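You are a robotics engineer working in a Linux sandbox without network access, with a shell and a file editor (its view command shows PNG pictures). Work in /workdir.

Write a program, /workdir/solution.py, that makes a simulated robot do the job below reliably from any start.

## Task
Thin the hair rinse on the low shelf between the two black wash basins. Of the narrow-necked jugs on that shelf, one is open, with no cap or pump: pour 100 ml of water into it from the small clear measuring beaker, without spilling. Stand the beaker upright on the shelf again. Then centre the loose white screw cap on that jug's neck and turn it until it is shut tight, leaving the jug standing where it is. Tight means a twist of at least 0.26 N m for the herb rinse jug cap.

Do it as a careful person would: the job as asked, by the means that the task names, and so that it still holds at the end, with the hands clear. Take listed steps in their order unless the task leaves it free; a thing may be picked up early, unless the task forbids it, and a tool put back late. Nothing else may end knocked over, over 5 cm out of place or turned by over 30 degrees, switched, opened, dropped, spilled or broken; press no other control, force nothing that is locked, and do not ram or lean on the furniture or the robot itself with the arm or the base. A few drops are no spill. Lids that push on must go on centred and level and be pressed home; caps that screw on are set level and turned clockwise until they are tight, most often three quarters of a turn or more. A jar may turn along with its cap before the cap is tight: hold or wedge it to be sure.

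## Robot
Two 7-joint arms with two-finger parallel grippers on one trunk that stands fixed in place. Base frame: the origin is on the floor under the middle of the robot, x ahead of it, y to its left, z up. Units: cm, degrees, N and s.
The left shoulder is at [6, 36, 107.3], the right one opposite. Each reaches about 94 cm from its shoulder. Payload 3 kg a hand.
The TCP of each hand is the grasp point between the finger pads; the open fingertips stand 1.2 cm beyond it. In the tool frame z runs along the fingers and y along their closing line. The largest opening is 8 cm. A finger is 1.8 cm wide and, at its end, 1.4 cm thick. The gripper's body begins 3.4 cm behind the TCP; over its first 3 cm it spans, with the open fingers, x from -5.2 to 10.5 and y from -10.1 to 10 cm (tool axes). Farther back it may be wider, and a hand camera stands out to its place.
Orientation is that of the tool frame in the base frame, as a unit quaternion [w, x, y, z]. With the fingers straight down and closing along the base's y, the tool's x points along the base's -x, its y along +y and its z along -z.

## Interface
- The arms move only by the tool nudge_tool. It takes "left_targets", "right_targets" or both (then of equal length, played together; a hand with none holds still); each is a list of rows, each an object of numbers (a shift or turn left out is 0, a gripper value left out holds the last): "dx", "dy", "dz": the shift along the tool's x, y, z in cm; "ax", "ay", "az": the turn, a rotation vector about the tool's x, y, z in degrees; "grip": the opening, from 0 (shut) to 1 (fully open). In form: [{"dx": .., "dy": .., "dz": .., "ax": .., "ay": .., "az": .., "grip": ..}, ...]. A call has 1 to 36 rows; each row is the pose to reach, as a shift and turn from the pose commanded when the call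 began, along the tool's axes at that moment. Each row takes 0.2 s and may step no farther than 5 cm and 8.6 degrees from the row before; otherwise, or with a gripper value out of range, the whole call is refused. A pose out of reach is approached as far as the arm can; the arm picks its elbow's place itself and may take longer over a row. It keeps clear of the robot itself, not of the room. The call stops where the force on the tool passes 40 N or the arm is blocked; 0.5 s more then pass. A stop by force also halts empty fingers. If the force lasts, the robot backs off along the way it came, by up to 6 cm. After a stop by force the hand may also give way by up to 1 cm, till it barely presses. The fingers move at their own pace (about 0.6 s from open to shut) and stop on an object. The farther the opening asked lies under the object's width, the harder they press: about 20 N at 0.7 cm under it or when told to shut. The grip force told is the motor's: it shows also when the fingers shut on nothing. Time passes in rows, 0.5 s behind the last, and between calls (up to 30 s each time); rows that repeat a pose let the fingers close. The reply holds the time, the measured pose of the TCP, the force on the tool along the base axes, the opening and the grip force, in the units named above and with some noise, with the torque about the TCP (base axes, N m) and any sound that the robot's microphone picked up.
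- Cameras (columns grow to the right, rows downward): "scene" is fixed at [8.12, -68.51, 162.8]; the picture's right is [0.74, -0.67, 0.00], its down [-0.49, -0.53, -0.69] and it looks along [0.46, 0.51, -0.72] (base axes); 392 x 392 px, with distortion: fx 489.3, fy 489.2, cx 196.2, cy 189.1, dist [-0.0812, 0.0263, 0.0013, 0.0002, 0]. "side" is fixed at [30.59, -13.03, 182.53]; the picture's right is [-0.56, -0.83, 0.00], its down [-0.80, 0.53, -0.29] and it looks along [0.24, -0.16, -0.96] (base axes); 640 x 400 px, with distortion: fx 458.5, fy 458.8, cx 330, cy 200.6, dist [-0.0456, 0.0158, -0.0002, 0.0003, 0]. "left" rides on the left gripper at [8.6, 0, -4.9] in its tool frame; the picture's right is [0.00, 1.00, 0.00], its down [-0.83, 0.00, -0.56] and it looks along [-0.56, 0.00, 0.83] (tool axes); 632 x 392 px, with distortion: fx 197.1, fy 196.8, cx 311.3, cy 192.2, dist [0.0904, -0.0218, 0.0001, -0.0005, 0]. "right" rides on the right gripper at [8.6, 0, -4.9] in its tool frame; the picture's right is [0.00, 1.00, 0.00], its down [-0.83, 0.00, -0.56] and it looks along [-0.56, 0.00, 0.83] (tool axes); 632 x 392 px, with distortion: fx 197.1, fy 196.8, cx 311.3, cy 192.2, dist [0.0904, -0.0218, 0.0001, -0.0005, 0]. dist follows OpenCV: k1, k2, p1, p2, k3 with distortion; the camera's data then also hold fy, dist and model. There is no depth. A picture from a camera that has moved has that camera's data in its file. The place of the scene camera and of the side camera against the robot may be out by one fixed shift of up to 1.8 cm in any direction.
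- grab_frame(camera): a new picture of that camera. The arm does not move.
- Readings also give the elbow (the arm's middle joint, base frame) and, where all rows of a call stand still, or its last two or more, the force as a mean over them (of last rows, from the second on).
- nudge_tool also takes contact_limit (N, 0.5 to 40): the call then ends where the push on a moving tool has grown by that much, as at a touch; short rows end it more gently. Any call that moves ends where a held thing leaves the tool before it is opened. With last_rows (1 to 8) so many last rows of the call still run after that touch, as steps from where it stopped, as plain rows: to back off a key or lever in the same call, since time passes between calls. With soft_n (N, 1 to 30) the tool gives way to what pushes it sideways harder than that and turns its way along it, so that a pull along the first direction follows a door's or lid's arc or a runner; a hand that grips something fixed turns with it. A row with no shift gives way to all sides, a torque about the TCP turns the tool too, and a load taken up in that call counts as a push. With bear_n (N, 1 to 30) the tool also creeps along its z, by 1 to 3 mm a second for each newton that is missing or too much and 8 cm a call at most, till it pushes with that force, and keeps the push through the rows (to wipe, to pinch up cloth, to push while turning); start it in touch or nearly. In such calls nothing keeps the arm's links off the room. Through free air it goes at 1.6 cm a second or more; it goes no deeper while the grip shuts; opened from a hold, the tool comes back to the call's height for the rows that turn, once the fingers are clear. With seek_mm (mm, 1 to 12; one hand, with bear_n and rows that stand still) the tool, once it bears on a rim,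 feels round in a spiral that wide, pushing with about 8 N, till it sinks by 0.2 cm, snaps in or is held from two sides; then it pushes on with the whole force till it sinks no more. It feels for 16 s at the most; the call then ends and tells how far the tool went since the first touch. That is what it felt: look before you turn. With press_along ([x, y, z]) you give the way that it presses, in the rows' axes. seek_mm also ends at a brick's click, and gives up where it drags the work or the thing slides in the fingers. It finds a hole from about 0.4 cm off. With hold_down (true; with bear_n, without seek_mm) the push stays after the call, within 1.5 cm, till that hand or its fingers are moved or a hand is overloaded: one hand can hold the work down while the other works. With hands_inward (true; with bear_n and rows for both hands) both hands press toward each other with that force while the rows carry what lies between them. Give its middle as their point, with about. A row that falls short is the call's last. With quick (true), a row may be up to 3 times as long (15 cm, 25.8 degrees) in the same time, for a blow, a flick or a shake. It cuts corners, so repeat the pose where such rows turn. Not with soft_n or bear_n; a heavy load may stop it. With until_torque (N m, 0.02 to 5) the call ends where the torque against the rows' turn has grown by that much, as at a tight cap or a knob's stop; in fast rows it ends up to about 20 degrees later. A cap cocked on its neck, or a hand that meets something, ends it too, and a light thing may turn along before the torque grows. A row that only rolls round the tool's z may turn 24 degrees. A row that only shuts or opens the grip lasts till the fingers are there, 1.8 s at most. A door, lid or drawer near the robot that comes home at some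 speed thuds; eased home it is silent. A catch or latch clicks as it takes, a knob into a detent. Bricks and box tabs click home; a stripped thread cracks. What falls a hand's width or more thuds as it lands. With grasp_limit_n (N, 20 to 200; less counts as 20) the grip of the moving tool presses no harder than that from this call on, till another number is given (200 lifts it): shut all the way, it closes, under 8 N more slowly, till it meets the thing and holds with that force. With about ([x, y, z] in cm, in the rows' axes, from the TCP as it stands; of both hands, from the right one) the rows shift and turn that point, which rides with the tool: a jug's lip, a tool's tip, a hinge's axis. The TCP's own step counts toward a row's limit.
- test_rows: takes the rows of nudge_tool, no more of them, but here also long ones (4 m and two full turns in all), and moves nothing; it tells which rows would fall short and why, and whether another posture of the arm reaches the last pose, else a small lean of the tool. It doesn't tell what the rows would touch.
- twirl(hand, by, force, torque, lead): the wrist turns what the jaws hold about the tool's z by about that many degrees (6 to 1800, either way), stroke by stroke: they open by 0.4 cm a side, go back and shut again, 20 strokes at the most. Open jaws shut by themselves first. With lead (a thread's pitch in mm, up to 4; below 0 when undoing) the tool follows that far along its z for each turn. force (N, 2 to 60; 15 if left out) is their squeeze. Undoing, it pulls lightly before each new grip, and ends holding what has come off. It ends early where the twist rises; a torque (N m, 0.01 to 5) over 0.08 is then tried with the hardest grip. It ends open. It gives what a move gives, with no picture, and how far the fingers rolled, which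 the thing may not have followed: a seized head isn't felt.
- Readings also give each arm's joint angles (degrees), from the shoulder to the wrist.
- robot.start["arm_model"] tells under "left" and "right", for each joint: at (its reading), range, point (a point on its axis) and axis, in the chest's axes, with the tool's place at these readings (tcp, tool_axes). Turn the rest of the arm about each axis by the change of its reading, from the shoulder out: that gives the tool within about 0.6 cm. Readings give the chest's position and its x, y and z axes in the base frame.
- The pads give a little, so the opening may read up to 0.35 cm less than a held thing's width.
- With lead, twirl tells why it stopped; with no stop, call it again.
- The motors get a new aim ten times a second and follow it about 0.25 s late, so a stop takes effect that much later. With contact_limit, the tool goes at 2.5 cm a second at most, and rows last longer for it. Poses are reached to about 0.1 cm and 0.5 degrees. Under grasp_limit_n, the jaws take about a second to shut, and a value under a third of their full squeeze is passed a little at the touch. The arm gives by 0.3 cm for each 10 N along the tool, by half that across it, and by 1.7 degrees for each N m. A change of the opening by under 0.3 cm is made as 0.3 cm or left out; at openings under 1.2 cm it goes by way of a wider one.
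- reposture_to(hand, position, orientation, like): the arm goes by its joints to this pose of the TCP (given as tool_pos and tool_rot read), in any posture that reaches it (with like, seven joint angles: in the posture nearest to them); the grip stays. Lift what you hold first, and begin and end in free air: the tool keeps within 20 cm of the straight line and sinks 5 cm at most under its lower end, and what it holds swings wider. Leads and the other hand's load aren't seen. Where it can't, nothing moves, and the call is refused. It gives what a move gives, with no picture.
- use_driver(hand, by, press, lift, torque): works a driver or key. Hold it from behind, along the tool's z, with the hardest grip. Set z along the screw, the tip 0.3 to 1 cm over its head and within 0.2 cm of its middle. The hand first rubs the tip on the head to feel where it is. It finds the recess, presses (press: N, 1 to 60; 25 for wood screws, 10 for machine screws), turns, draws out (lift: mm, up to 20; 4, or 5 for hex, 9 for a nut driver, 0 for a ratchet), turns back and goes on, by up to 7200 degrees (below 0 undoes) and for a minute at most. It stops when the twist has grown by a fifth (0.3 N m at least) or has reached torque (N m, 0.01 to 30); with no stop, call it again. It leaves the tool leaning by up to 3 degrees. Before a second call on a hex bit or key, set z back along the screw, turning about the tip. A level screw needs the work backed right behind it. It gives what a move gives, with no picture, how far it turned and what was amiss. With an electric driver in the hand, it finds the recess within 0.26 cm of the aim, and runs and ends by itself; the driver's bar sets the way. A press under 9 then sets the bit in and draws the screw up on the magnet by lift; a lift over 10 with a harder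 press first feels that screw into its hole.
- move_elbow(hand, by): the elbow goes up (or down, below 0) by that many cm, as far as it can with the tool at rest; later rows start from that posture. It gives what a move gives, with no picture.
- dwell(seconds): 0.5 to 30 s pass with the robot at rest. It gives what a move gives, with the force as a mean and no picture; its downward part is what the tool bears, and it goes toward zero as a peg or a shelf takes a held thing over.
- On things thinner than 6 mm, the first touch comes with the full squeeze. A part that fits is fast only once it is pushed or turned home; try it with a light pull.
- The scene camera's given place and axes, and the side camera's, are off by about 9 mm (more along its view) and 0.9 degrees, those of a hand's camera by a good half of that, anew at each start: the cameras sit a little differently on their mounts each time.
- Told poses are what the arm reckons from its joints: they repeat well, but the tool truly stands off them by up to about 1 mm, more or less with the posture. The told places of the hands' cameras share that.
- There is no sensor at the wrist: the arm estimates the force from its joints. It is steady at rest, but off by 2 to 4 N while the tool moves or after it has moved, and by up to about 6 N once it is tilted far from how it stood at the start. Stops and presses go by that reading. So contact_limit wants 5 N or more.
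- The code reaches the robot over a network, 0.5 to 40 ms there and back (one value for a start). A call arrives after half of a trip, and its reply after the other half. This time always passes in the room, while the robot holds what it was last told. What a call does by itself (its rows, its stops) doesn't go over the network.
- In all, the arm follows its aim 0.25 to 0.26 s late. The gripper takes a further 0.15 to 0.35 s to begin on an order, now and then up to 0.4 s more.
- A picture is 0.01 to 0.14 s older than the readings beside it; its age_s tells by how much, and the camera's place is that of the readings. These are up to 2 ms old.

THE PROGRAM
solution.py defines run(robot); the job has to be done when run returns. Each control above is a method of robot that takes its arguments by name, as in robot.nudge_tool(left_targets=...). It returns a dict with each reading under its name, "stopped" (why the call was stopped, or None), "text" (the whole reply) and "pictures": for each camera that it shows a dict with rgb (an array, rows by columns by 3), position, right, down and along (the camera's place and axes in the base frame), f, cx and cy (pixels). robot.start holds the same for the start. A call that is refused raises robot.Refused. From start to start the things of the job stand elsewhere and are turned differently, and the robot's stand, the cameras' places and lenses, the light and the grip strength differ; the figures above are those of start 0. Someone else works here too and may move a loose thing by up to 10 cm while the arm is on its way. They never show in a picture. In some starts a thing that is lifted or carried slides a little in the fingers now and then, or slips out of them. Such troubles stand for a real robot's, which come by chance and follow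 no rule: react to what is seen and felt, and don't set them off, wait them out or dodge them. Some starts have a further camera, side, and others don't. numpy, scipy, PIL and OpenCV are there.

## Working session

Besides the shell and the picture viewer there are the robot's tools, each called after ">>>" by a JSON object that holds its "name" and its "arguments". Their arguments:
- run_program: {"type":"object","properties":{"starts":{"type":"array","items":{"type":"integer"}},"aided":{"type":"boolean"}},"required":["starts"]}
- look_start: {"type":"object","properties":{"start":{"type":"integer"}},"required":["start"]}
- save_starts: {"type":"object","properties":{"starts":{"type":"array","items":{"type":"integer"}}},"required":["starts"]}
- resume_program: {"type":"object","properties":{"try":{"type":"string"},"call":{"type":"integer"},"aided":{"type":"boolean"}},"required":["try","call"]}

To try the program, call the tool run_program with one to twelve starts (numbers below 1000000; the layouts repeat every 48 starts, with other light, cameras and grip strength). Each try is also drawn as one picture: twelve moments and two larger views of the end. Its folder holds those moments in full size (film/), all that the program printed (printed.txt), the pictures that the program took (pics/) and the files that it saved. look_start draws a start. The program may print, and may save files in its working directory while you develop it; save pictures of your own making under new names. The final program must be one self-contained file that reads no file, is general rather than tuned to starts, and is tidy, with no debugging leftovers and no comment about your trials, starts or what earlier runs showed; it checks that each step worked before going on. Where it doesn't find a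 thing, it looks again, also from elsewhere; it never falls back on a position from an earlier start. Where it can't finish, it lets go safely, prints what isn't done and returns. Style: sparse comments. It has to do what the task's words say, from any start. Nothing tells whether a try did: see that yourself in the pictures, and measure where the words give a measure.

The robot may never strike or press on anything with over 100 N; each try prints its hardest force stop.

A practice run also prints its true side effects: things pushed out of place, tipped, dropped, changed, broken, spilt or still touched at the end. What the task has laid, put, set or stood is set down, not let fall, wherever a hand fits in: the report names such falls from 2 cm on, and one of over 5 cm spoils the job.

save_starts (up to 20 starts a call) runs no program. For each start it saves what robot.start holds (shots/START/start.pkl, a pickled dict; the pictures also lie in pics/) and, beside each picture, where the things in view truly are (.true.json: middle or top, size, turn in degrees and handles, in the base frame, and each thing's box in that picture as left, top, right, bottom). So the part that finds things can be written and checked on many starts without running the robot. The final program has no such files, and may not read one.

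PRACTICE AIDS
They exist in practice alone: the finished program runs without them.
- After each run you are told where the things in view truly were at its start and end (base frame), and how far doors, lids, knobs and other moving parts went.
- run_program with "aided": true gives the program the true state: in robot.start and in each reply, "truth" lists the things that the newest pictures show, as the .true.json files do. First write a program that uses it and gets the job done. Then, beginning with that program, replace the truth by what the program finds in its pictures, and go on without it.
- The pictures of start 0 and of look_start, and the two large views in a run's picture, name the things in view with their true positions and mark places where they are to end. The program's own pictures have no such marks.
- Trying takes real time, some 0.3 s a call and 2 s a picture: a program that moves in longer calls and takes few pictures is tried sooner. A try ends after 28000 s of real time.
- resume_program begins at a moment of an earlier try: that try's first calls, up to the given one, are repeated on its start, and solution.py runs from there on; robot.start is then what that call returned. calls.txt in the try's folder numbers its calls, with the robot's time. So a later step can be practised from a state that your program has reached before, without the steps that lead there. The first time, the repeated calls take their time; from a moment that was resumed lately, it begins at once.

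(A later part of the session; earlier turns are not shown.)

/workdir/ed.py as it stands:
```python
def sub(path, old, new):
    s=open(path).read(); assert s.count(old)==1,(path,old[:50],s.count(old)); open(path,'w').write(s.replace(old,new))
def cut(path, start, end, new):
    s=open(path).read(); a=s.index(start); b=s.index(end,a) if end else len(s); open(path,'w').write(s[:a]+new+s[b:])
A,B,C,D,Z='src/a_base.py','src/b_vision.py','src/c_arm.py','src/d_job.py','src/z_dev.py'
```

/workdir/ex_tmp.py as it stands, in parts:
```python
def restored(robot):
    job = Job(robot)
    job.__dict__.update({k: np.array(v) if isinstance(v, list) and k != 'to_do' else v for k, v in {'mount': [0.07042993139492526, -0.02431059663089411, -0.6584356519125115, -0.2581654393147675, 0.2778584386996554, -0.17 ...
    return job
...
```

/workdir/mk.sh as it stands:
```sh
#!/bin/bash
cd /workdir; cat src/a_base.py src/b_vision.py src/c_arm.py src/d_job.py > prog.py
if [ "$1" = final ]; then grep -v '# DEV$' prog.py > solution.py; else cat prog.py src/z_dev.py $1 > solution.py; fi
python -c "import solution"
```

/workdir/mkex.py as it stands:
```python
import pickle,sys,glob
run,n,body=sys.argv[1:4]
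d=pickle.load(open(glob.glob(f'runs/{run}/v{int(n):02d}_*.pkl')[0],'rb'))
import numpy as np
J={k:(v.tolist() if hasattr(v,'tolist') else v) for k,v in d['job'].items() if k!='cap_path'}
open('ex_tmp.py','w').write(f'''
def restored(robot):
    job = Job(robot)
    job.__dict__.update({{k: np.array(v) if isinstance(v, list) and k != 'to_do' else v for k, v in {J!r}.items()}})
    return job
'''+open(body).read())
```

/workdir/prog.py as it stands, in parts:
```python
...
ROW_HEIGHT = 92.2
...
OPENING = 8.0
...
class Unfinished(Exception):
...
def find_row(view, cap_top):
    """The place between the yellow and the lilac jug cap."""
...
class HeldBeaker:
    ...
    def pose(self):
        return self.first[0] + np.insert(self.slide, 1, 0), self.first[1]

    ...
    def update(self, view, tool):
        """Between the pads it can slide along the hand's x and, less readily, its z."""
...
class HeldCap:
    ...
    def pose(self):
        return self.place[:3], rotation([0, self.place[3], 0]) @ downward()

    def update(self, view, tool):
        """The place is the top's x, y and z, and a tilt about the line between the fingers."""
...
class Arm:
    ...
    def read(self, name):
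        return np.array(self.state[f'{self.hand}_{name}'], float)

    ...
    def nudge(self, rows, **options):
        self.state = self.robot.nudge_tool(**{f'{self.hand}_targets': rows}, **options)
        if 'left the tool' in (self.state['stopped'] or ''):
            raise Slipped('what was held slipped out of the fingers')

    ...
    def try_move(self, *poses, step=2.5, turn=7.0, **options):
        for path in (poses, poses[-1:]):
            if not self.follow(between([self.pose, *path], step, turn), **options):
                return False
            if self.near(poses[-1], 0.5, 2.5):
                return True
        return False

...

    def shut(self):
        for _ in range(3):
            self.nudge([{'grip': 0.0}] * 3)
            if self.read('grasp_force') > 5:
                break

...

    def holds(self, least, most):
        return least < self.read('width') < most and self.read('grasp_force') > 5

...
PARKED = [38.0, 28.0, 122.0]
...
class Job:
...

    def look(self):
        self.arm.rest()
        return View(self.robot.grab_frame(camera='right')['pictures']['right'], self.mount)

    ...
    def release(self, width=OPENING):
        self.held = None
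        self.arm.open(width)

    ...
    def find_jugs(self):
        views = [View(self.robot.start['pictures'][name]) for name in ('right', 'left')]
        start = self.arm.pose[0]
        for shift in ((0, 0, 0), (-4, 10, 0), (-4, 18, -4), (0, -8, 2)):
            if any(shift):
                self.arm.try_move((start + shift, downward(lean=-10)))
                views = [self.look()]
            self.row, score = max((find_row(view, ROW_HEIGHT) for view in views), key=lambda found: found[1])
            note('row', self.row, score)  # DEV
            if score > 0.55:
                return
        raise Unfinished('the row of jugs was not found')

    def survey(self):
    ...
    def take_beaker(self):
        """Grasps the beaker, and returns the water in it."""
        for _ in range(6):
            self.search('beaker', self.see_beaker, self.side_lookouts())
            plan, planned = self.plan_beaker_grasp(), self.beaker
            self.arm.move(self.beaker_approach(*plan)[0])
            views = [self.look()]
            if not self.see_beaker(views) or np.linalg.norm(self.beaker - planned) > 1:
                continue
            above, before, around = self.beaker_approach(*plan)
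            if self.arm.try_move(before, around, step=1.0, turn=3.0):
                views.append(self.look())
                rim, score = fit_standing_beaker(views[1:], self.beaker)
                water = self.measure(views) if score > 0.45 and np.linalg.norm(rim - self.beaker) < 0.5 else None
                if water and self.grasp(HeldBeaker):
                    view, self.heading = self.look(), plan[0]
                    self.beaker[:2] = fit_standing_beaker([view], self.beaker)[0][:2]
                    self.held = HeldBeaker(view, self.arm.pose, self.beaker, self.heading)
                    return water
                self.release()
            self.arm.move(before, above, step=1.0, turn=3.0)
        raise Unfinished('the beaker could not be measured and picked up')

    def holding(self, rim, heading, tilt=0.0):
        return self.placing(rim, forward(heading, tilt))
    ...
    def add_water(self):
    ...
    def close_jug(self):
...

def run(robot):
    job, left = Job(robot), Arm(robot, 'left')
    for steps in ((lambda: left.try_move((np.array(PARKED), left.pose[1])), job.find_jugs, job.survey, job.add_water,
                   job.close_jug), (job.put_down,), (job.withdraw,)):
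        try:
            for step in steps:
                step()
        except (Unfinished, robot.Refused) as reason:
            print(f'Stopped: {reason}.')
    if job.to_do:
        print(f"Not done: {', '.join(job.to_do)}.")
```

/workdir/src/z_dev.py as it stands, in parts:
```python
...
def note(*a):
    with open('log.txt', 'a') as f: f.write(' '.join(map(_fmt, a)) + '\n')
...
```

```bash
cd /workdir && grep "^cycle" runs/041*/log.txt | awk '{c[$2]++; l[NR]=$0; k[NR]=$2} END{for(i=1;i<=NR;i++) if(c[k[i]]>1) print l[i]}' | cut -c1-110;  grep -c "^cycle" runs/041*/log.txt; grep "^cycle" runs/041*/log.txt | awk '{print $11}' | tr -d - | sort -n | tail -12 | tr '\n' ' '
```

```text
cycle 37 plain 3.00 -118 0.38 6.39 42.70 42.50 [-0.10,0.70,0.00] -0.69 0 STUCK free
cycle 37 weak 3.00 -118 0.38 6.39 21.30 21.30 [0.00,0.20,0.00] -0.12 0  
cycle 37 plain 3.00 -118 0.38 6.39 42.90 42.90 [0.10,-0.10,0.00] 0.03 0  
cycle 37 relax 3.00 -118 0.38 6.39 43.00 22.40 [0.00,0.00,0.00] -0.03 0  
cycle 37 slow 3.00 -118 0.38 6.39 43.00 43.00 [0.00,0.00,0.00] -0.04 0  
cycle 37 weak 3.00 -118 0.38 6.42 21.80 21.10 [-0.10,0.00,0.00] 0.02 0  
cycle 37 relax 3.00 -118 0.38 6.39 42.60 22.90 [-0.10,0.10,0.00] -0.08 0  
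cycle 37 slow 3.00 -118 0.38 6.39 42.60 43.20 [0.00,-0.10,0.00] 0.03 0  
cycle 37 plain 3.00 -118 0.38 6.39 43.00 42.60 [0.00,0.00,0.00] 0.00 0  
cycle 41 plain 3.00 -115 0.52 6.30 43.20 42.30 [0.00,0.80,0.00] -0.77 0 STUCK free
cycle 41 weak 3.00 -115 0.52 6.33 21.20 21.10 [-0.10,0.00,0.00] 0.07 0  
cycle 41 plain 3.00 -115 0.52 6.30 42.70 43.20 [0.10,0.10,0.00] -0.07 0  
cycle 41 relax 3.00 -115 0.52 6.30 42.90 21.90 [0.00,0.00,0.00] -0.00 0  
cycle 41 slow 3.00 -115 0.52 6.30 43.50 42.60 [0.00,0.00,0.00] -0.03 0  
cycle 41 weak 3.00 -115 0.52 6.33 20.80 21.30 [0.00,-0.10,0.00] 0.08 0  
cycle 41 relax 3.00 -115 0.52 6.30 43.10 22.50 [0.00,0.00,0.00] 0.01 0  
cycle 41 slow 3.00 -115 0.52 6.30 43.20 43.10 [0.00,0.00,0.00] -0.01 0  
cycle 41 plain 3.00 -115 0.52 6.27 42.80 43.10 [0.00,0.00,0.00] 0.00 0  
cycle 48 plain 3.00 -99 0.50 6.36 42.70 43.00 [-0.50,-0.60,0.00] 0.71 1 STUCK free
cycle 48 weak 3.00 -99 0.50 6.36 25.10 25.10 [0.00,0.00,0.00] 0.01 0  
cycle 48 plain 3.00 -99 0.50 6.36 42.90 42.70 [-0.20,-0.10,0.00] 0.19 0  
cycle 48 relax 3.00 -99 0.50 6.33 42.30 22.70 [0.10,0.00,0.00] -0.05 0  
cycle 48 slow 3.00 -99 0.50 6.36 42.10 41.70 [-0.60,-0.30,0.00] 0.62 0 STUCK free
cycle 48 weak 3.00 -99 0.50 6.39 21.00 20.50 [0.00,0.00,0.00] -0.03 0  
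cycle 48 relax 3.00 -99 0.50 6.36 43.20 22.70 [0.00,0.10,0.00] -0.03 0  
cycle 48 slow 3.00 -99 0.50 6.36 43.20 43.10 [-0.50,-0.60,0.00] 0.78 1 STUCK free
cycle 48 plain 3.00 -99 0.50 6.33 42.80 42.70 [-0.60,-0.50,0.00] 0.71 1 STUCK free
94
0.12 0.12 0.13 0.14 0.19 0.33 0.62 0.69 0.71 0.71 0.77 0.78 
```

```bash
cd /workdir && python - <<'EOF'
from ed import *
cut(C, "    def shut(self):", "    def holds(", '''    def shut(self, force=200):
        for _ in range(3):
            self.nudge([{'grip': 0.0}] * 3, grasp_limit_n=force)
            if self.read('grasp_force') > 5:
                break

    def open(self, width):
        """Slackens a hard grip first, or a thin wall may cling to one pad."""
        if self.read('grasp_force') > 25:
            self.shut(20)
        for asked in (width, width - 0.4) * 3:
            self.nudge([{'grip': asked / OPENING}] * 3)
            if self.read('width') > asked - 0.3:
                return
            note('NOT OPEN', asked, self.read('width'))  # DEV
        raise Unfinished('the fingers do not open')

''')
sub(D, '''            self.row, score = max((find_row(view, ROW_HEIGHT) for view in views), key=lambda found: found[1])
            note('row', self.row, score)  # DEV
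            if score > 0.55:
                return
''', '''            row, score = max((find_row(view, ROW_HEIGHT) for view in views), key=lambda found: found[1])
            note('row', row, score)  # DEV
            if score > 0.55:
                self.row = row
                return
''')
sub(D, '''        self.release()
        point, axes = self.arm.pose
        point = point - 1.9''', '''        self.release()
        if self.row is None:
            return
        point, axes = self.arm.pose
        point = point - 1.9''')
sub(D, '''    def look(self):
''', '''    def work(self):
        idle = Arm(self.robot, 'left')
        idle.try_move((np.array(PARKED), idle.pose[1]))
        self.find_jugs()
        self.survey()
        self.add_water()
        self.close_jug()

    def look(self):
''')
cut(D, "def run(robot):", None, '''def run(robot):
    job = Job(robot)
    for step in (job.work, job.put_down, job.withdraw):
        try:
            step()
        except (Unfinished, robot.Refused) as reason:
            print(f'Stopped: {reason}.')
    if job.to_do:
        print(f"Not done: {', '.join(job.to_do)}.")
''')
EOF
./mk.sh
```

```text
(no output)
```

>>> {"name": "run_program", "arguments": {"starts": [84,85,86,87,88,89,90,91,92,93], "aided": false}}

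```text
start 84: the program ran to its end; ended at 232 s after 172 calls; force stops 0; side effects: none; picture: runs/042_start84/film.png
truly, at the start (base frame, cm): measuring beaker middle [64.7, -15.7, 70.5], turned -107.0 degrees; herb rinse jug middle [77.4, -30.8, 78.9], turned -94.0 degrees; shampoo shelf top [73.0, -27.0, 65.5], turned -90.0 degrees; shampoo pump middle [80.2, -6.2, 100.0], slid to -0.0 (shut 0.0, open 1.8); left bowl tap knob middle [77.5, 12.2, 93.0], turned to 0.0 degrees (shut 0.0, open 90.0); yellow scrub sponge middle [85.5, -27.8, 124.8]
truly, at the end (base frame, cm): measuring beaker middle [63.0, -12.6, 70.5], turned -107.0 degrees; herb rinse jug middle [77.8, -30.9, 78.9], turned -107.0 degrees; shampoo shelf top [73.0, -27.0, 65.5], turned -90.0 degrees; herb rinse jug cap middle [77.9, -30.8, 91.7], turned 41.0 degrees; blue shampoo jug cap middle [77.5, -42.4, 91.7], turned -94.0 degrees; detangler jug cap middle [77.5, -18.8, 91.7], turned -98.0 degrees; shampoo pump middle [80.2, -6.2, 100.0], slid to -0.0 (shut 0.0, open 1.8); detangler jug middle [77.4, -18.9, 78.9], turned -98.0 degrees; blue shampoo jug middle [77.4, -42.5, 78.9], turned -94.0 degrees; frosted mixing jar middle [63.8, -46.5, 76.5], turned -90.0 degrees; yellow scrub sponge middle [85.5, -27.8, 124.8]; shampoo pump jug middle [81.8, -4.9, 81.1], turned -52.0 degrees; drain hair strainer middle [62.3, -3.7, 67.2], turned -90.0 degrees
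truly, parts that move: shampoo pump slides from 0 (shut) to 18 (open) mm: -0 at the start, -0 to -0 on the way, -0 at the end; left bowl tap knob turns from 0 (shut) to 90 (open) degrees: 0 at the start, 0 to 0 on the way, 0 at the end
Poured 101 ml.
The cap is tight.

start 85: the program ran to its end; ended at 314 s after 240 calls; force stops 0; side effects: none; picture: runs/042_start85/film.png
truly, at the start (base frame, cm): measuring beaker middle [52.7, -12.7, 70.5], turned 156.0 degrees; herb rinse jug middle [67.4, -29.7, 78.9], turned -94.0 degrees; shampoo shelf top [63.0, -27.0, 65.5], turned -90.0 degrees; shampoo pump middle [70.2, -5.1, 100.0], slid to -0.0 (shut 0.0, open 1.8); yellow scrub sponge middle [75.5, -27.8, 124.8]; detangler jug cap middle [67.5, -17.7, 91.7], turned -98.0 degrees; left bowl tap knob middle [67.5, 12.2, 93.0], turned to 0.0 degrees (shut 0.0, open 90.0); blue shampoo jug cap middle [67.5, -41.3, 91.7], turned -94.0 degrees
truly, at the end (base frame, cm): measuring beaker middle [53.0, -12.5, 70.5], turned 171.0 degrees; herb rinse jug middle [67.6, -29.4, 78.9], turned -107.0 degrees; shampoo shelf top [63.0, -27.0, 65.5], turned -90.0 degrees; herb rinse jug cap middle [67.7, -29.4, 91.7], turned 82.0 degrees; detangler jug cap middle [67.5, -17.7, 91.7], turned -98.0 degrees; blue shampoo jug cap middle [67.5, -41.3, 91.7], turned -94.0 degrees; shampoo pump middle [70.2, -5.1, 100.0], slid to -0.0 (shut 0.0, open 1.8); detangler jug middle [67.4, -17.8, 78.9], turned -98.0 degrees; blue shampoo jug middle [67.4, -41.4, 78.9], turned -94.0 degrees; frosted mixing jar middle [53.8, -45.4, 76.5], turned -90.0 degrees; yellow scrub sponge middle [75.5, -27.8, 124.8]; shampoo pump jug middle [71.8, -3.8, 81.1],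 turned -52.0 degrees; left bowl tap knob middle [67.5, 12.2, 93.0], turned to 0.0 degrees (shut 0.0, open 90.0); drain hair strainer middle [52.3, -2.6, 67.2], turned -90.0 degrees
truly, parts that move: shampoo pump slides from 0 (shut) to 18 (open) mm: -0 at the start, -0 to -0 on the way, -0 at the end; left bowl tap knob turns from 0 (shut) to 90 (open) degrees: 0 at the start, 0 to 0 on the way, 0 at the end
Poured 101 ml.
The cap is tight.

start 86: the program ran to its end; ended at 319 s after 242 calls; force stops 0; side effects: none; picture: runs/042_start86/film.png
truly, at the start (base frame, cm): measuring beaker middle [54.8, -18.8, 70.5], turned -83.0 degrees; herb rinse jug middle [67.4, -30.8, 78.9], turned -94.0 degrees; shampoo shelf top [63.0, -27.0, 65.5], turned -90.0 degrees; shampoo pump middle [70.2, -6.2, 100.0], slid to -0.0 (shut 0.0, open 1.8); left bowl tap knob middle [67.5, 12.2, 93.0], turned to 0.0 degrees (shut 0.0, open 90.0); detangler jug cap middle [67.5, -18.8, 91.7], turned -98.0 degrees; yellow scrub sponge middle [75.5, -27.8, 124.8]
truly, at the end (base frame, cm): measuring beaker middle [53.0, -12.6, 70.5], turned -78.0 degrees; herb rinse jug middle [67.5, -30.5, 78.9], turned -98.0 degrees; shampoo shelf top [63.0, -27.0, 65.5], turned -90.0 degrees; herb rinse jug cap middle [67.6, -30.5, 91.7], turned 39.0 degrees; detangler jug cap middle [67.5, -18.8, 91.7], turned -98.0 degrees; blue shampoo jug cap middle [67.5, -42.4, 91.7], turned -94.0 degrees; shampoo pump middle [70.2, -6.2, 100.0], slid to -0.0 (shut 0.0, open 1.8); detangler jug middle [67.4, -18.9, 78.9], turned -98.0 degrees; blue shampoo jug middle [67.4, -42.5, 78.9], turned -94.0 degrees; frosted mixing jar middle [53.8, -46.5, 76.5], turned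 -90.0 degrees; yellow scrub sponge middle [75.5, -27.8, 124.8]; shampoo pump jug middle [71.8, -4.9, 81.1], turned -52.0 degrees; left bowl tap knob middle [67.5, 12.2, 93.0], turned to 0.0 degrees (shut 0.0, open 90.0); drain hair strainer middle [52.3, -3.7, 67.2], turned -90.0 degrees
truly, parts that move: shampoo pump slides from 0 (shut) to 18 (open) mm: -0 at the start, -0 to -0 on the way, -0 at the end; left bowl tap knob turns from 0 (shut) to 90 (open) degrees: 0 at the start, 0 to 0 on the way, 0 at the end
Poured 100 ml.
The cap is tight.

start 87: the program ran to its end; ended at 232 s after 171 calls; force stops 0; side effects: none; picture: runs/042_start87/film.png
truly, at the start (base frame, cm): measuring beaker middle [54.0, -13.8, 70.5], turned -119.0 degrees; herb rinse jug middle [67.4, -30.8, 78.9], turned -94.0 degrees; shampoo shelf top [63.0, -27.0, 65.5], turned -90.0 degrees; shampoo pump middle [70.2, -6.2, 100.0], slid to -0.0 (shut 0.0, open 1.8); left bowl tap knob middle [67.5, 12.2, 93.0], turned to 0.0 degrees (shut 0.0, open 90.0); yellow scrub sponge middle [75.5, -27.8, 124.8]; detangler jug cap middle [67.5, -18.8, 91.7], turned -98.0 degrees; blue shampoo jug cap middle [67.5, -42.4, 91.7], turned -94.0 degrees
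truly, at the end (base frame, cm): measuring beaker middle [53.2, -12.7, 70.5], turned -118.0 degrees; herb rinse jug middle [67.6, -30.5, 78.9], turned -101.0 degrees; shampoo shelf top [63.0, -27.0, 65.5], turned -90.0 degrees; herb rinse jug cap middle [67.6, -30.5, 91.7], turned 48.0 degrees; detangler jug cap middle [67.5, -18.8, 91.7], turned -98.0 degrees; blue shampoo jug cap middle [67.5, -42.4, 91.7], turned -94.0 degrees; shampoo pump middle [70.2, -6.2, 100.0], slid to -0.0 (shut 0.0, open 1.8); detangler jug middle [67.4, -18.9, 78.9], turned -98.0 degrees; blue shampoo jug middle [67.4, -42.5, 78.9], turned -94.0 degrees; yellow scrub sponge middle [75.5, -27.8, 124.8]; frosted mixing jar middle [53.8, -46.5, 76.5], turned -90.0 degrees; shampoo pump jug middle [71.8, -5.0, 81.1], turned -52.0 degrees; left bowl tap knob middle [67.5, 12.2, 93.0], turned to 0.0 degrees (shut 0.0, open 90.0); drain hair strainer middle [52.3, -3.7, 67.2], turned -90.0 degrees
truly, parts that move: shampoo pump slides from 0 (shut) to 18 (open) mm: -0 at the start, -0 to -0 on the way, -0 at the end; left bowl tap knob turns from 0 (shut) to 90 (open) degrees: 0 at the start, 0 to 0 on the way, 0 at the end
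Poured 99 ml.
The cap is tight.

start 88: the program ran to its end; ended at 239 s after 170 calls; force stops 0; side effects: none; picture: runs/042_start88/film.png
truly, at the start (base frame, cm): measuring beaker middle [58.9, -18.7, 70.5], turned -27.0 degrees; herb rinse jug middle [72.4, -30.8, 78.9], turned -94.0 degrees; shampoo shelf top [68.0, -27.0, 65.5], turned -90.0 degrees; shampoo pump middle [75.2, -6.2, 100.0], slid to -0.0 (shut 0.0, open 1.8); left bowl tap knob middle [72.5, 12.2, 93.0], turned to 0.0 degrees (shut 0.0, open 90.0); detangler jug cap middle [72.5, -18.8, 91.7], turned -98.0 degrees; yellow scrub sponge middle [80.5, -27.8, 124.8]
truly, at the end (base frame, cm): measuring beaker middle [58.1, -12.6, 70.5], turned -17.0 degrees; herb rinse jug middle [72.7, -30.6, 78.9], turned -99.0 degrees; shampoo shelf top [68.0, -27.0, 65.5], turned -90.0 degrees; herb rinse jug cap middle [72.8, -30.6, 91.7], turned 50.0 degrees; detangler jug cap middle [72.5, -18.8, 91.7], turned -98.0 degrees; blue shampoo jug cap middle [72.5, -42.4, 91.7], turned -94.0 degrees; shampoo pump middle [75.2, -6.2, 100.0], slid to -0.0 (shut 0.0, open 1.8); detangler jug middle [72.4, -18.9, 78.9], turned -98.0 degrees; blue shampoo jug middle [72.4, -42.5, 78.9], turned -94.0 degrees; frosted mixing jar middle [58.8, -46.5, 76.5], turned -90.0 degrees; yellow scrub sponge middle [80.5, -27.8, 124.8]; shampoo pump jug middle [76.8, -4.9, 81.1], turned -52.0 degrees; drain hair strainer middle [57.3, -3.7, 67.2], turned -90.0 degrees
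truly, parts that move: shampoo pump slides from 0 (shut) to 18 (open) mm: -0 at the start, -0 to -0 on the way, -0 at the end; left bowl tap knob turns from 0 (shut) to 90 (open) degrees: 0 at the start, 0 to 0 on the way, 0 at the end
Poured 103 ml.
The cap is tight.

start 89: the program ran to its end; ended at 231 s after 171 calls; force stops 0; side effects: none; picture: runs/042_start89/film.png
truly, at the start (base frame, cm): measuring beaker middle [54.8, -15.6, 70.5], turned -108.0 degrees; herb rinse jug middle [67.4, -30.8, 78.9], turned -94.0 degrees; shampoo shelf top [63.0, -27.0, 65.5], turned -90.0 degrees; yellow scrub sponge middle [75.5, -27.8, 124.8]; blue shampoo jug cap middle [67.5, -42.4, 91.7], turned -94.0 degrees; shampoo pump middle [70.2, -6.2, 100.0], slid to -0.0 (shut 0.0, open 1.8); detangler jug cap middle [67.5, -18.8, 91.7], turned -98.0 degrees; left bowl tap knob middle [67.5, 12.2, 93.0], turned to 0.0 degrees (shut 0.0, open 90.0)
truly, at the end (base frame, cm): measuring beaker middle [53.0, -12.7, 70.5], turned -108.0 degrees; herb rinse jug middle [67.7, -30.8, 78.9], turned -105.0 degrees; shampoo shelf top [63.0, -27.0, 65.5], turned -90.0 degrees; herb rinse jug cap middle [67.8, -30.7, 91.7], turned 45.0 degrees; blue shampoo jug cap middle [67.5, -42.4, 91.7], turned -94.0 degrees; detangler jug cap middle [67.5, -18.8, 91.7], turned -98.0 degrees; shampoo pump middle [70.2, -6.2, 100.0], slid to -0.0 (shut 0.0, open 1.8); detangler jug middle [67.4, -18.9, 78.9], turned -98.0 degrees; blue shampoo jug middle [67.4, -42.5, 78.9], turned -94.0 degrees; frosted mixing jar middle [53.8, -46.5, 76.5], turned -90.0 degrees; yellow scrub sponge middle [75.5, -27.8, 124.8]; shampoo pump jug middle [71.8, -5.0, 81.1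], turned -52.0 degrees; left bowl tap knob middle [67.5, 12.2, 93.0], turned to 0.0 degrees (shut 0.0, open 90.0); drain hair strainer middle [52.3, -3.7, 67.2], turned -90.0 degrees
truly, parts that move: shampoo pump slides from 0 (shut) to 18 (open) mm: -0 at the start, -0 to -0 on the way, -0 at the end; left bowl tap knob turns from 0 (shut) to 90 (open) degrees: 0 at the start, 0 to 0 on the way, 0 at the end
Poured 101 ml.
The cap is tight.

start 90: the program ran to its end; ended at 231 s after 167 calls; force stops 0; side effects: none; picture: runs/042_start90/film.png
truly, at the start (base frame, cm): measuring beaker middle [58.6, -21.0, 70.5], turned 67.0 degrees; herb rinse jug middle [72.4, -30.8, 78.9], turned -94.0 degrees; shampoo shelf top [68.0, -27.0, 65.5], turned -90.0 degrees; shampoo pump middle [75.2, -6.2, 100.0], slid to -0.0 (shut 0.0, open 1.8); yellow scrub sponge middle [80.5, -27.8, 124.8]; left bowl tap knob middle [72.5, 12.2, 93.0], turned to 0.0 degrees (shut 0.0, open 90.0); blue shampoo jug cap middle [72.5, -42.4, 91.7], turned -94.0 degrees; detangler jug cap middle [72.5, -18.8, 91.7], turned -98.0 degrees
truly, at the end (base frame, cm): measuring beaker middle [57.9, -12.6, 70.5], turned 87.0 degrees; herb rinse jug middle [72.6, -30.4, 78.9], turned -105.0 degrees; shampoo shelf top [68.0, -27.0, 65.5], turned -90.0 degrees; herb rinse jug cap middle [72.7, -30.3, 91.7], turned 60.0 degrees; detangler jug cap middle [72.5, -18.8, 91.7], turned -98.0 degrees; blue shampoo jug cap middle [72.5, -42.4, 91.7], turned -94.0 degrees; shampoo pump middle [75.2, -6.2, 100.0], slid to -0.0 (shut 0.0, open 1.8); detangler jug middle [72.4, -18.9, 78.9], turned -98.0 degrees; blue shampoo jug middle [72.4, -42.5, 78.9], turned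 -94.0 degrees; frosted mixing jar middle [58.8, -46.5, 76.5], turned -90.0 degrees; yellow scrub sponge middle [80.5, -27.8, 124.8]; shampoo pump jug middle [76.8, -4.9, 81.1], turned -52.0 degrees; drain hair strainer middle [57.3, -3.7, 67.2], turned -90.0 degrees
truly, parts that move: shampoo pump slides from 0 (shut) to 18 (open) mm: -0 at the start, -0 to -0 on the way, -0 at the end; left bowl tap knob turns from 0 (shut) to 90 (open) degrees: 0 at the start, 0 to 0 on the way, 0 at the end
Poured 99 ml.
The cap is tight.

start 91: the program ran to its end; ended at 237 s after 171 calls; force stops 0; side effects: none; picture: runs/042_start91/film.png
truly, at the start (base frame, cm): measuring beaker middle [60.0, -15.4, 70.5], turned -147.0 degrees; herb rinse jug middle [72.4, -29.9, 78.9], turned -94.0 degrees; shampoo shelf top [68.0, -27.0, 65.5], turned -90.0 degrees; shampoo pump middle [75.2, -5.3, 100.0], slid to -0.0 (shut 0.0, open 1.8); yellow scrub sponge middle [80.5, -27.8, 124.8]; left bowl tap knob middle [72.5, 12.2, 93.0], turned to 0.0 degrees (shut 0.0, open 90.0); blue shampoo jug cap middle [72.5, -41.5, 91.7], turned -94.0 degrees; detangler jug cap middle [72.5, -17.9, 91.7], turned -98.0 degrees
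truly, at the end (base frame, cm): measuring beaker middle [57.9, -15.8, 70.5], turned -156.0 degrees; herb rinse jug middle [72.5, -29.7, 78.9], turned -96.0 degrees; shampoo shelf top [68.0, -27.0, 65.5], turned -90.0 degrees; herb rinse jug cap middle [72.6, -29.7, 91.7], turned 97.0 degrees; blue shampoo jug cap middle [72.5, -41.5, 91.7], turned -94.0 degrees; detangler jug cap middle [72.5, -17.9, 91.7], turned -98.0 degrees; shampoo pump middle [75.2, -5.3, 100.0], slid to -0.0 (shut 0.0, open 1.8); detangler jug middle [72.4, -18.0, 78.9], turned -98.0 degrees; blue shampoo jug middle [72.4, -41.6, 78.9], turned -94.0 degrees; frosted mixing jar middle [58.8, -45.6, 76.5], turned -90.0 degrees; yellow scrub sponge middle [80.5, -27.8, 124.8]; shampoo pump jug middle [76.8, -4.1, 81.1], turned -52.0 degrees; drain hair strainer middle [57.3, -2.8, 67.2], turned -90.0 degrees
truly, parts that move: shampoo pump slides from 0 (shut) to 18 (open) mm: -0 at the start, -0 to -0 on the way, -0 at the end; left bowl tap knob turns from 0 (shut) to 90 (open) degrees: 0 at the start, 0 to 0 on the way, 0 at the end
Poured 99 ml.
The cap is tight.

start 92: the program ran to its end; ended at 236 s after 170 calls; force stops 0; side effects: none; picture: runs/042_start92/film.png
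truly, at the start (base frame, cm): measuring beaker middle [50.9, -21.2, 70.5], turned 108.0 degrees; herb rinse jug middle [66.5, -30.8, 78.9], turned -94.0 degrees; shampoo shelf top [63.0, -27.0, 65.5], turned -90.0 degrees; shampoo pump middle [69.3, -6.2, 100.0], slid to -0.0 (shut 0.0, open 1.8); yellow scrub sponge middle [75.5, -27.8, 124.8]; detangler jug cap middle [66.6, -18.8, 91.7], turned -98.0 degrees; left bowl tap knob middle [67.5, 12.2, 93.0], turned to 0.0 degrees (shut 0.0, open 90.0)
truly, at the end (base frame, cm): measuring beaker middle [52.2, -12.6, 70.5], turned 131.0 degrees; herb rinse jug middle [66.6, -30.6, 78.9], turned -100.0 degrees; shampoo shelf top [63.0, -27.0, 65.5], turned -90.0 degrees; herb rinse jug cap middle [66.7, -30.5, 91.7], turned 63.0 degrees; detangler jug cap middle [66.6, -18.8, 91.7], turned -98.0 degrees; blue shampoo jug cap middle [66.6, -42.4, 91.7], turned -94.0 degrees; shampoo pump middle [69.3, -6.2, 100.0], slid to -0.0 (shut 0.0, open 1.8); detangler jug middle [66.5, -18.9, 78.9], turned -98.0 degrees; blue shampoo jug middle [66.5, -42.5, 78.9], turned -94.0 degrees; frosted mixing jar middle [52.9, -46.5, 76.5], turned -90.0 degrees; yellow scrub sponge middle [75.5, -27.8, 124.8]; shampoo pump jug middle [70.9, -4.9, 81.1], turned -52.0 degrees; left bowl tap knob middle [67.5, 12.2, 93.0], turned to 0.0 degrees (shut 0.0, open 90.0); drain hair strainer middle [51.4, -3.7, 67.2], turned -90.0 degrees
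truly, parts that move: shampoo pump slides from 0 (shut) to 18 (open) mm: -0 at the start, -0 to -0 on the way, -0 at the end; left bowl tap knob turns from 0 (shut) to 90 (open) degrees: 0 at the start, 0 to 0 on the way, 0 at the end
Poured 101 ml.
The cap is tight.

start 93: the program ran to its end; ended at 231 s after 164 calls; force stops 0; side effects: none; picture: runs/042_start93/film.png
truly, at the start (base frame, cm): measuring beaker middle [55.9, -20.7, 70.5], turned -4.0 degrees; herb rinse jug middle [67.4, -35.8, 78.9], turned -94.0 degrees; shampoo shelf top [63.0, -32.0, 65.5], turned -90.0 degrees; shampoo pump middle [70.2, -11.2, 100.0], slid to -0.0 (shut 0.0, open 1.8); left bowl tap knob middle [67.5, 7.2, 93.0], turned to 0.0 degrees (shut 0.0, open 90.0); detangler jug cap middle [67.5, -23.8, 91.7], turned -98.0 degrees; yellow scrub sponge middle [75.5, -32.8, 124.8]; blue shampoo jug cap middle [67.5, -47.4, 91.7], turned -94.0 degrees; shampoo pump jug middle [71.8, -9.9, 81.1], turned -52.0 degrees
truly, at the end (base frame, cm): measuring beaker middle [53.1, -17.7, 70.5], turned -14.0 degrees; herb rinse jug middle [67.9, -35.8, 78.9], turned -105.0 degrees; shampoo shelf top [63.0, -32.0, 65.5], turned -90.0 degrees; herb rinse jug cap middle [67.9, -35.8, 91.7], turned 44.0 degrees; blue shampoo jug cap middle [67.5, -47.4, 91.7], turned -94.0 degrees; detangler jug cap middle [67.5, -23.8, 91.7], turned -98.0 degrees; shampoo pump middle [70.2, -11.2, 100.0], slid to -0.0 (shut 0.0, open 1.8); detangler jug middle [67.4, -23.9, 78.9], turned -98.0 degrees; blue shampoo jug middle [67.4, -47.5, 78.9], turned -94.0 degrees; frosted mixing jar middle [53.8, -51.5, 76.5], turned -90.0 degrees; yellow scrub sponge middle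 [75.5, -32.8, 124.8]; shampoo pump jug middle [71.8, -9.9, 81.1], turned -52.0 degrees; drain hair strainer middle [52.3, -8.7, 67.2], turned -90.0 degrees
truly, parts that move: shampoo pump slides from 0 (shut) to 18 (open) mm: -0 at the start, -0 to -0 on the way, -0 at the end; left bowl tap knob turns from 0 (shut) to 90 (open) degrees: 0 at the start, 0 to 0 on the way, 0 at the end
Poured 102 ml.
The cap is tight.
```

```bash
cd /workdir && cp solution.py dev_042.py; python summ.py 042 | cut -c1-420
```

```text
042_start84 g28 slide -0.1 0.1 s0.66 | d-0.02 | P101.1/134 | t-0.12/0 | e0.08/-1 | cap 0.1 -0.6 1 s0.89 seat [0.06,0.10,0.71] | st63 61 M0.54 N | final [0.28,-0.22,0.41] 0.46
042_start85 g36 slide -1.4 0.4 s0.66 | d0.22 | P85.1/150 | d0.05 | P101.1/150 | t-0.03/-0 | e0.17/-1 | cap 0.3 -0.5 2 s0.99 seat [0.07,0.07,0.75] | st63 56 M0.06 s | final [0.14,0.15,0.39] 0.92
042_start86 g24 slide -0.1 -0.2 s0.76 | d-0.04 | P92.9/134 | d0.01 | P100.2/134 | t-0.11/1 | e0.10/0 | cap 0.1 -0.5 1 s0.96 seat [0.02,-0.02,0.68] | st63 51 M0.05 s | final [0.13,0.24,0.40] 0.92
042_start87 g29 slide -0.1 -0.1 s0.76 | d0.04 | P98.5/132 | t-0.20/0 | e0.01/-1 | cap 0.1 -0.4 1 s0.99 seat [0.04,-0.02,0.60] | st63 46 M-0.01 s | final [0.18,0.26,0.38] 0.80
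042_start88 g40 slide -0.1 0.2 s0.66 | d-0.03 | P103.1/135 | t-0.03/0 | e0.14/-0 | cap 0.1 -0.5 1 s1.03 seat [0.09,-0.04,0.75] | st63 44 M-0.04 s | final [0.31,0.12,0.34] 0.47
042_start89 g44 slide -0.1 0.1 s0.68 | d0.02 | P101.2/137 | t-0.12/0 | e0.12/-0 | cap 0.1 -0.5 2 s0.96 seat [0.03,-0.03,0.68] | st63 57 M0.18 s | final [0.44,-0.04,0.44] 0.77
042_start90 g42 slide -0.1 -0.1 s0.80 | d-0.07 | P98.5/151 | t-0.05/3 | e0.20/0 | cap 0.2 -0.3 2 s0.99 seat [-0.00,0.03,0.65] | st63 51 M0.08 s | final [0.23,0.35,0.47] 1.15
042_start91 g30 slide -0.1 -0.1 s0.70 | d-0.07 | P99.2/133 | t-0.13/2 | e0.11/-0 | cap 0.2 -0.5 2 s1.07 seat [0.03,0.03,0.62] | st63 43 M0.09 s | final [0.07,0.17,0.47] 0.58
042_start92 g37 slide 1.6 0.2 s0.68 | d0.08 | P100.9/136 | t-0.17/1 | e0.05/-1 | cap -0.1 -0.3 1 s1.02 seat [0.07,0.05,0.64] | st63 44 M0.02 s | final [0.17,0.14,0.38] 0.70
042_start93 g25 slide 0.1 -0.1 s0.66 | d-0.04 | P101.6/140 | t-0.15/-0 | e0.08/-1 | cap 0.1 -0.6 2 s0.99 seat [0.01,0.04,0.72] | st63 61 M0.54 N | final [0.32,-0.06,0.44] 0.81
```

View /workdir/runs/042_start85/film.png

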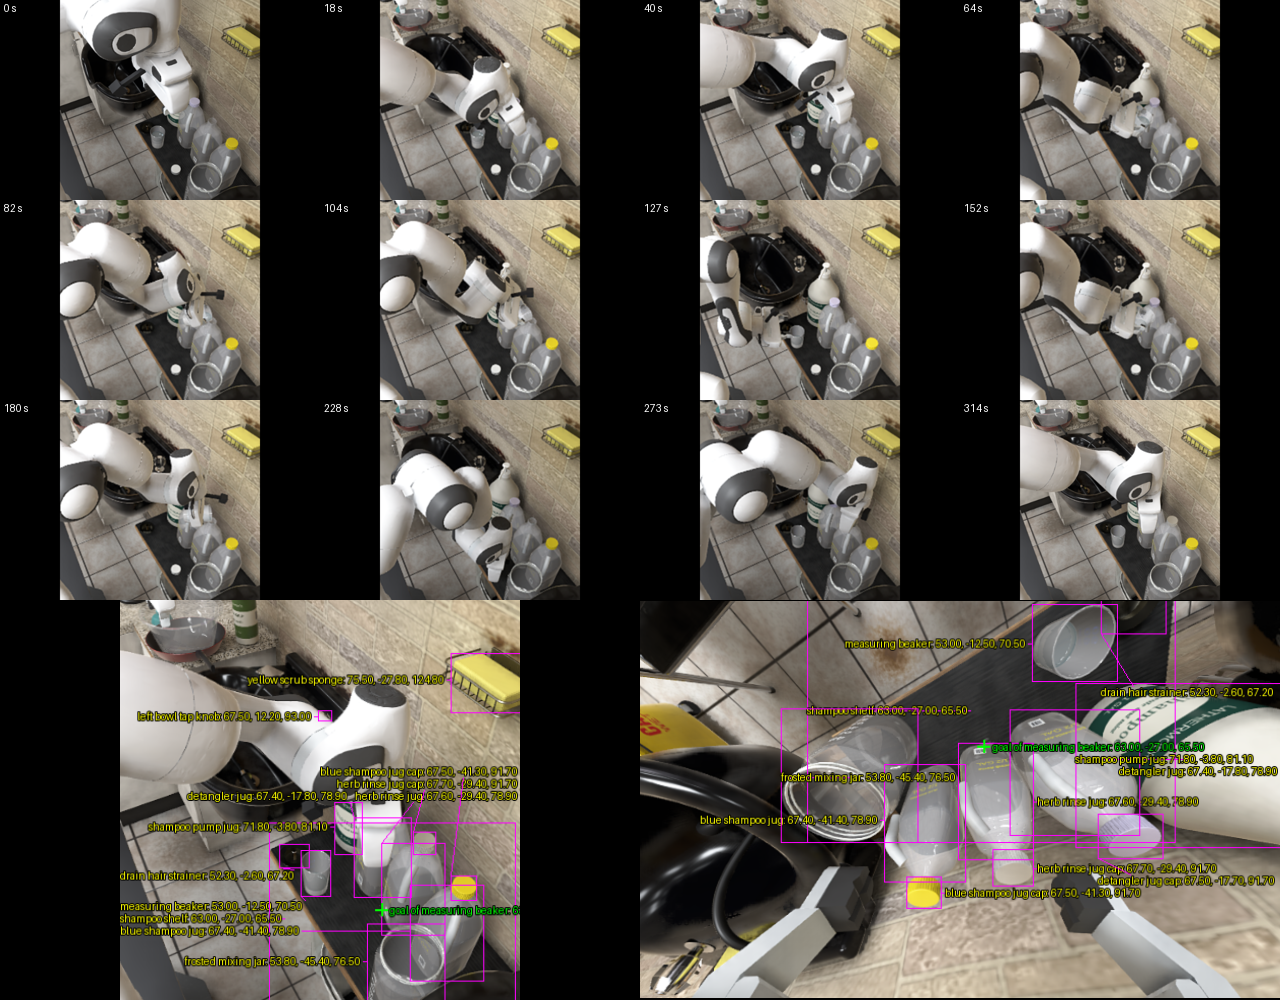

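```bash
cd /workdir && for d in runs/023_* runs/042_*; do echo -n "$(grep -c '^cap plan' $d/log.txt)/$(grep -c 'take_beaker t' $d/log.txt) "; done; echo; cat > ex24.py <<'EOF'
_check = Job.check_held
_count = [0]
def _failing(self):
    _count[0] += 1
    if _count[0] == 7: raise Unfinished('injected fault')
    return _check(self)
Job.check_held = _failing
Job.work = lambda self: self.add_water()
_run, _init = run, Job.__init__
def run(robot):
    state = dict(restored(robot).__dict__)
    Job.__init__ = lambda self, robot: self.__dict__.update(state)
    _run(robot)
EOF
python mkex.py 042_start84 9 ex24.py && ./mk.sh ex_tmp.py; grep -n grab_frame runs/042_start84/calls.txt | sed -n 9,10p; ls runs/042_start84/v09*
```

```text
1/4 1/4 1/4 1/4 5/4 1/4 1/4 1/4 1/4 1/4 1/4 1/8 1/9 1/4 1/4 1/4 1/4 1/4 1/4 1/4 
28:28 32.2 s grab_frame
34:34 45.7 s grab_frame
runs/042_start84/v09_take_beaker.pkl
```

```bash
cd /workdir && cat mk.sh && ls && wc -l src/*.py solution.py
```

```text
#!/bin/bash
cd /workdir; cat src/a_base.py src/b_vision.py src/c_arm.py src/d_job.py > prog.py
if [ "$1" = final ]; then grep -v '# DEV$' prog.py > solution.py; else cat prog.py src/z_dev.py $1 > solution.py; fi
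python -c "import solution"
cache
cal0.npy
cal0.py
cal4.npy
dev_042.py
ed.py
ex1.py
ex10.py
ex10_a.pkl
ex10_b.pkl
ex11.py
ex12.py
ex13.py
ex14.py
ex15.py
ex16.py
ex17.py
ex18.py
ex19.py
ex2.py
ex20.py
ex21.py
ex22.py
ex23.py
ex24.py
ex3.py
ex4.py
ex5.py
ex6.py
ex7.py
ex8.py
ex9.py
ex_tmp.py
held.pkl
kin.py
lg.sh
lib_dbg.py
lib_geo.py
lib_kin.py
lib_motion.py
mk.sh
mkex.py
mont.py
o1.txt
o2.txt
off.py
pics
prog.py
runs
shots
solution.py
src
src_v1
start0
summ.py
t1.py
t10.py
t11.py
t12.py
t13.py
t14.py
t15.py
t16.py
t17.py
t18.py
t19.py
t2.py
t20.py
t21.py
t22.py
t3.py
t4.py
t5.py
t6.py
t7.py
t8.py
t9.py
tab.py
v
vis.py
vv.py
   89 src/a_base.py
  270 src/b_vision.py
  123 src/c_arm.py
  492 src/d_job.py
   42 src/z_dev.py
 1034 solution.py
 2050 total
```

>>> {"name": "resume_program", "arguments": {"try": "042_start84", "call": 34, "aided": true}}

```text
start 84: the program ran to its end; ended at 123 s after 59 calls; force stops 0; side effects: none; picture: runs/043_start84/film.png
truly, at the start (base frame, cm): measuring beaker middle [64.7, -15.7, 70.5], turned -107.0 degrees; herb rinse jug middle [77.4, -30.8, 78.9], turned -94.0 degrees; shampoo shelf top [73.0, -27.0, 65.5], turned -90.0 degrees; shampoo pump middle [80.2, -6.2, 100.0], slid to -0.0 (shut 0.0, open 1.8); left bowl tap knob middle [77.5, 12.2, 93.0], turned to 0.0 degrees (shut 0.0, open 90.0); yellow scrub sponge middle [85.5, -27.8, 124.8]
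truly, at the end (base frame, cm): measuring beaker middle [63.1, -12.6, 70.5], turned -107.0 degrees; herb rinse jug middle [77.4, -30.8, 78.9], turned -94.0 degrees; shampoo shelf top [73.0, -27.0, 65.5], turned -90.0 degrees; detangler jug cap middle [77.5, -18.8, 91.7], turned -98.0 degrees; shampoo pump middle [80.2, -6.2, 100.0], slid to -0.0 (shut 0.0, open 1.8); detangler jug middle [77.4, -18.9, 78.9], turned -98.0 degrees; left bowl tap knob middle [77.5, 12.2, 93.0], turned to 0.0 degrees (shut 0.0, open 90.0); shampoo pump jug middle [81.8, -4.9, 81.1], turned -52.0 degrees; drain hair strainer middle [62.3, -3.7, 67.2], turned -90.0 degrees; blue shampoo jug cap middle [77.5, -42.4, 91.7], turned -94.0 degrees; herb rinse jug cap middle [63.0, -29.0, 66.4], turned -90.0 degrees; yellow scrub sponge middle [85.5, -27.8, 124.8]; frosted mixing jar middle [63.8, -46.5, 76.5], turned -90.0 degrees; blue shampoo jug middle [77.4, -42.5, 78.9], turned -94.0 degrees
truly, parts that move: shampoo pump slides from 0 (shut) to 18 (open) mm: -0 at the start, -0 to -0 on the way, -0 at the end; left bowl tap knob turns from 0 (shut) to 90 (open) degrees: 0 at the start, 0 to 0 on the way, 0 at the end
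Stopped: injected fault.
Not done: pour the water, stand the beaker on the shelf, screw the cap on.
```

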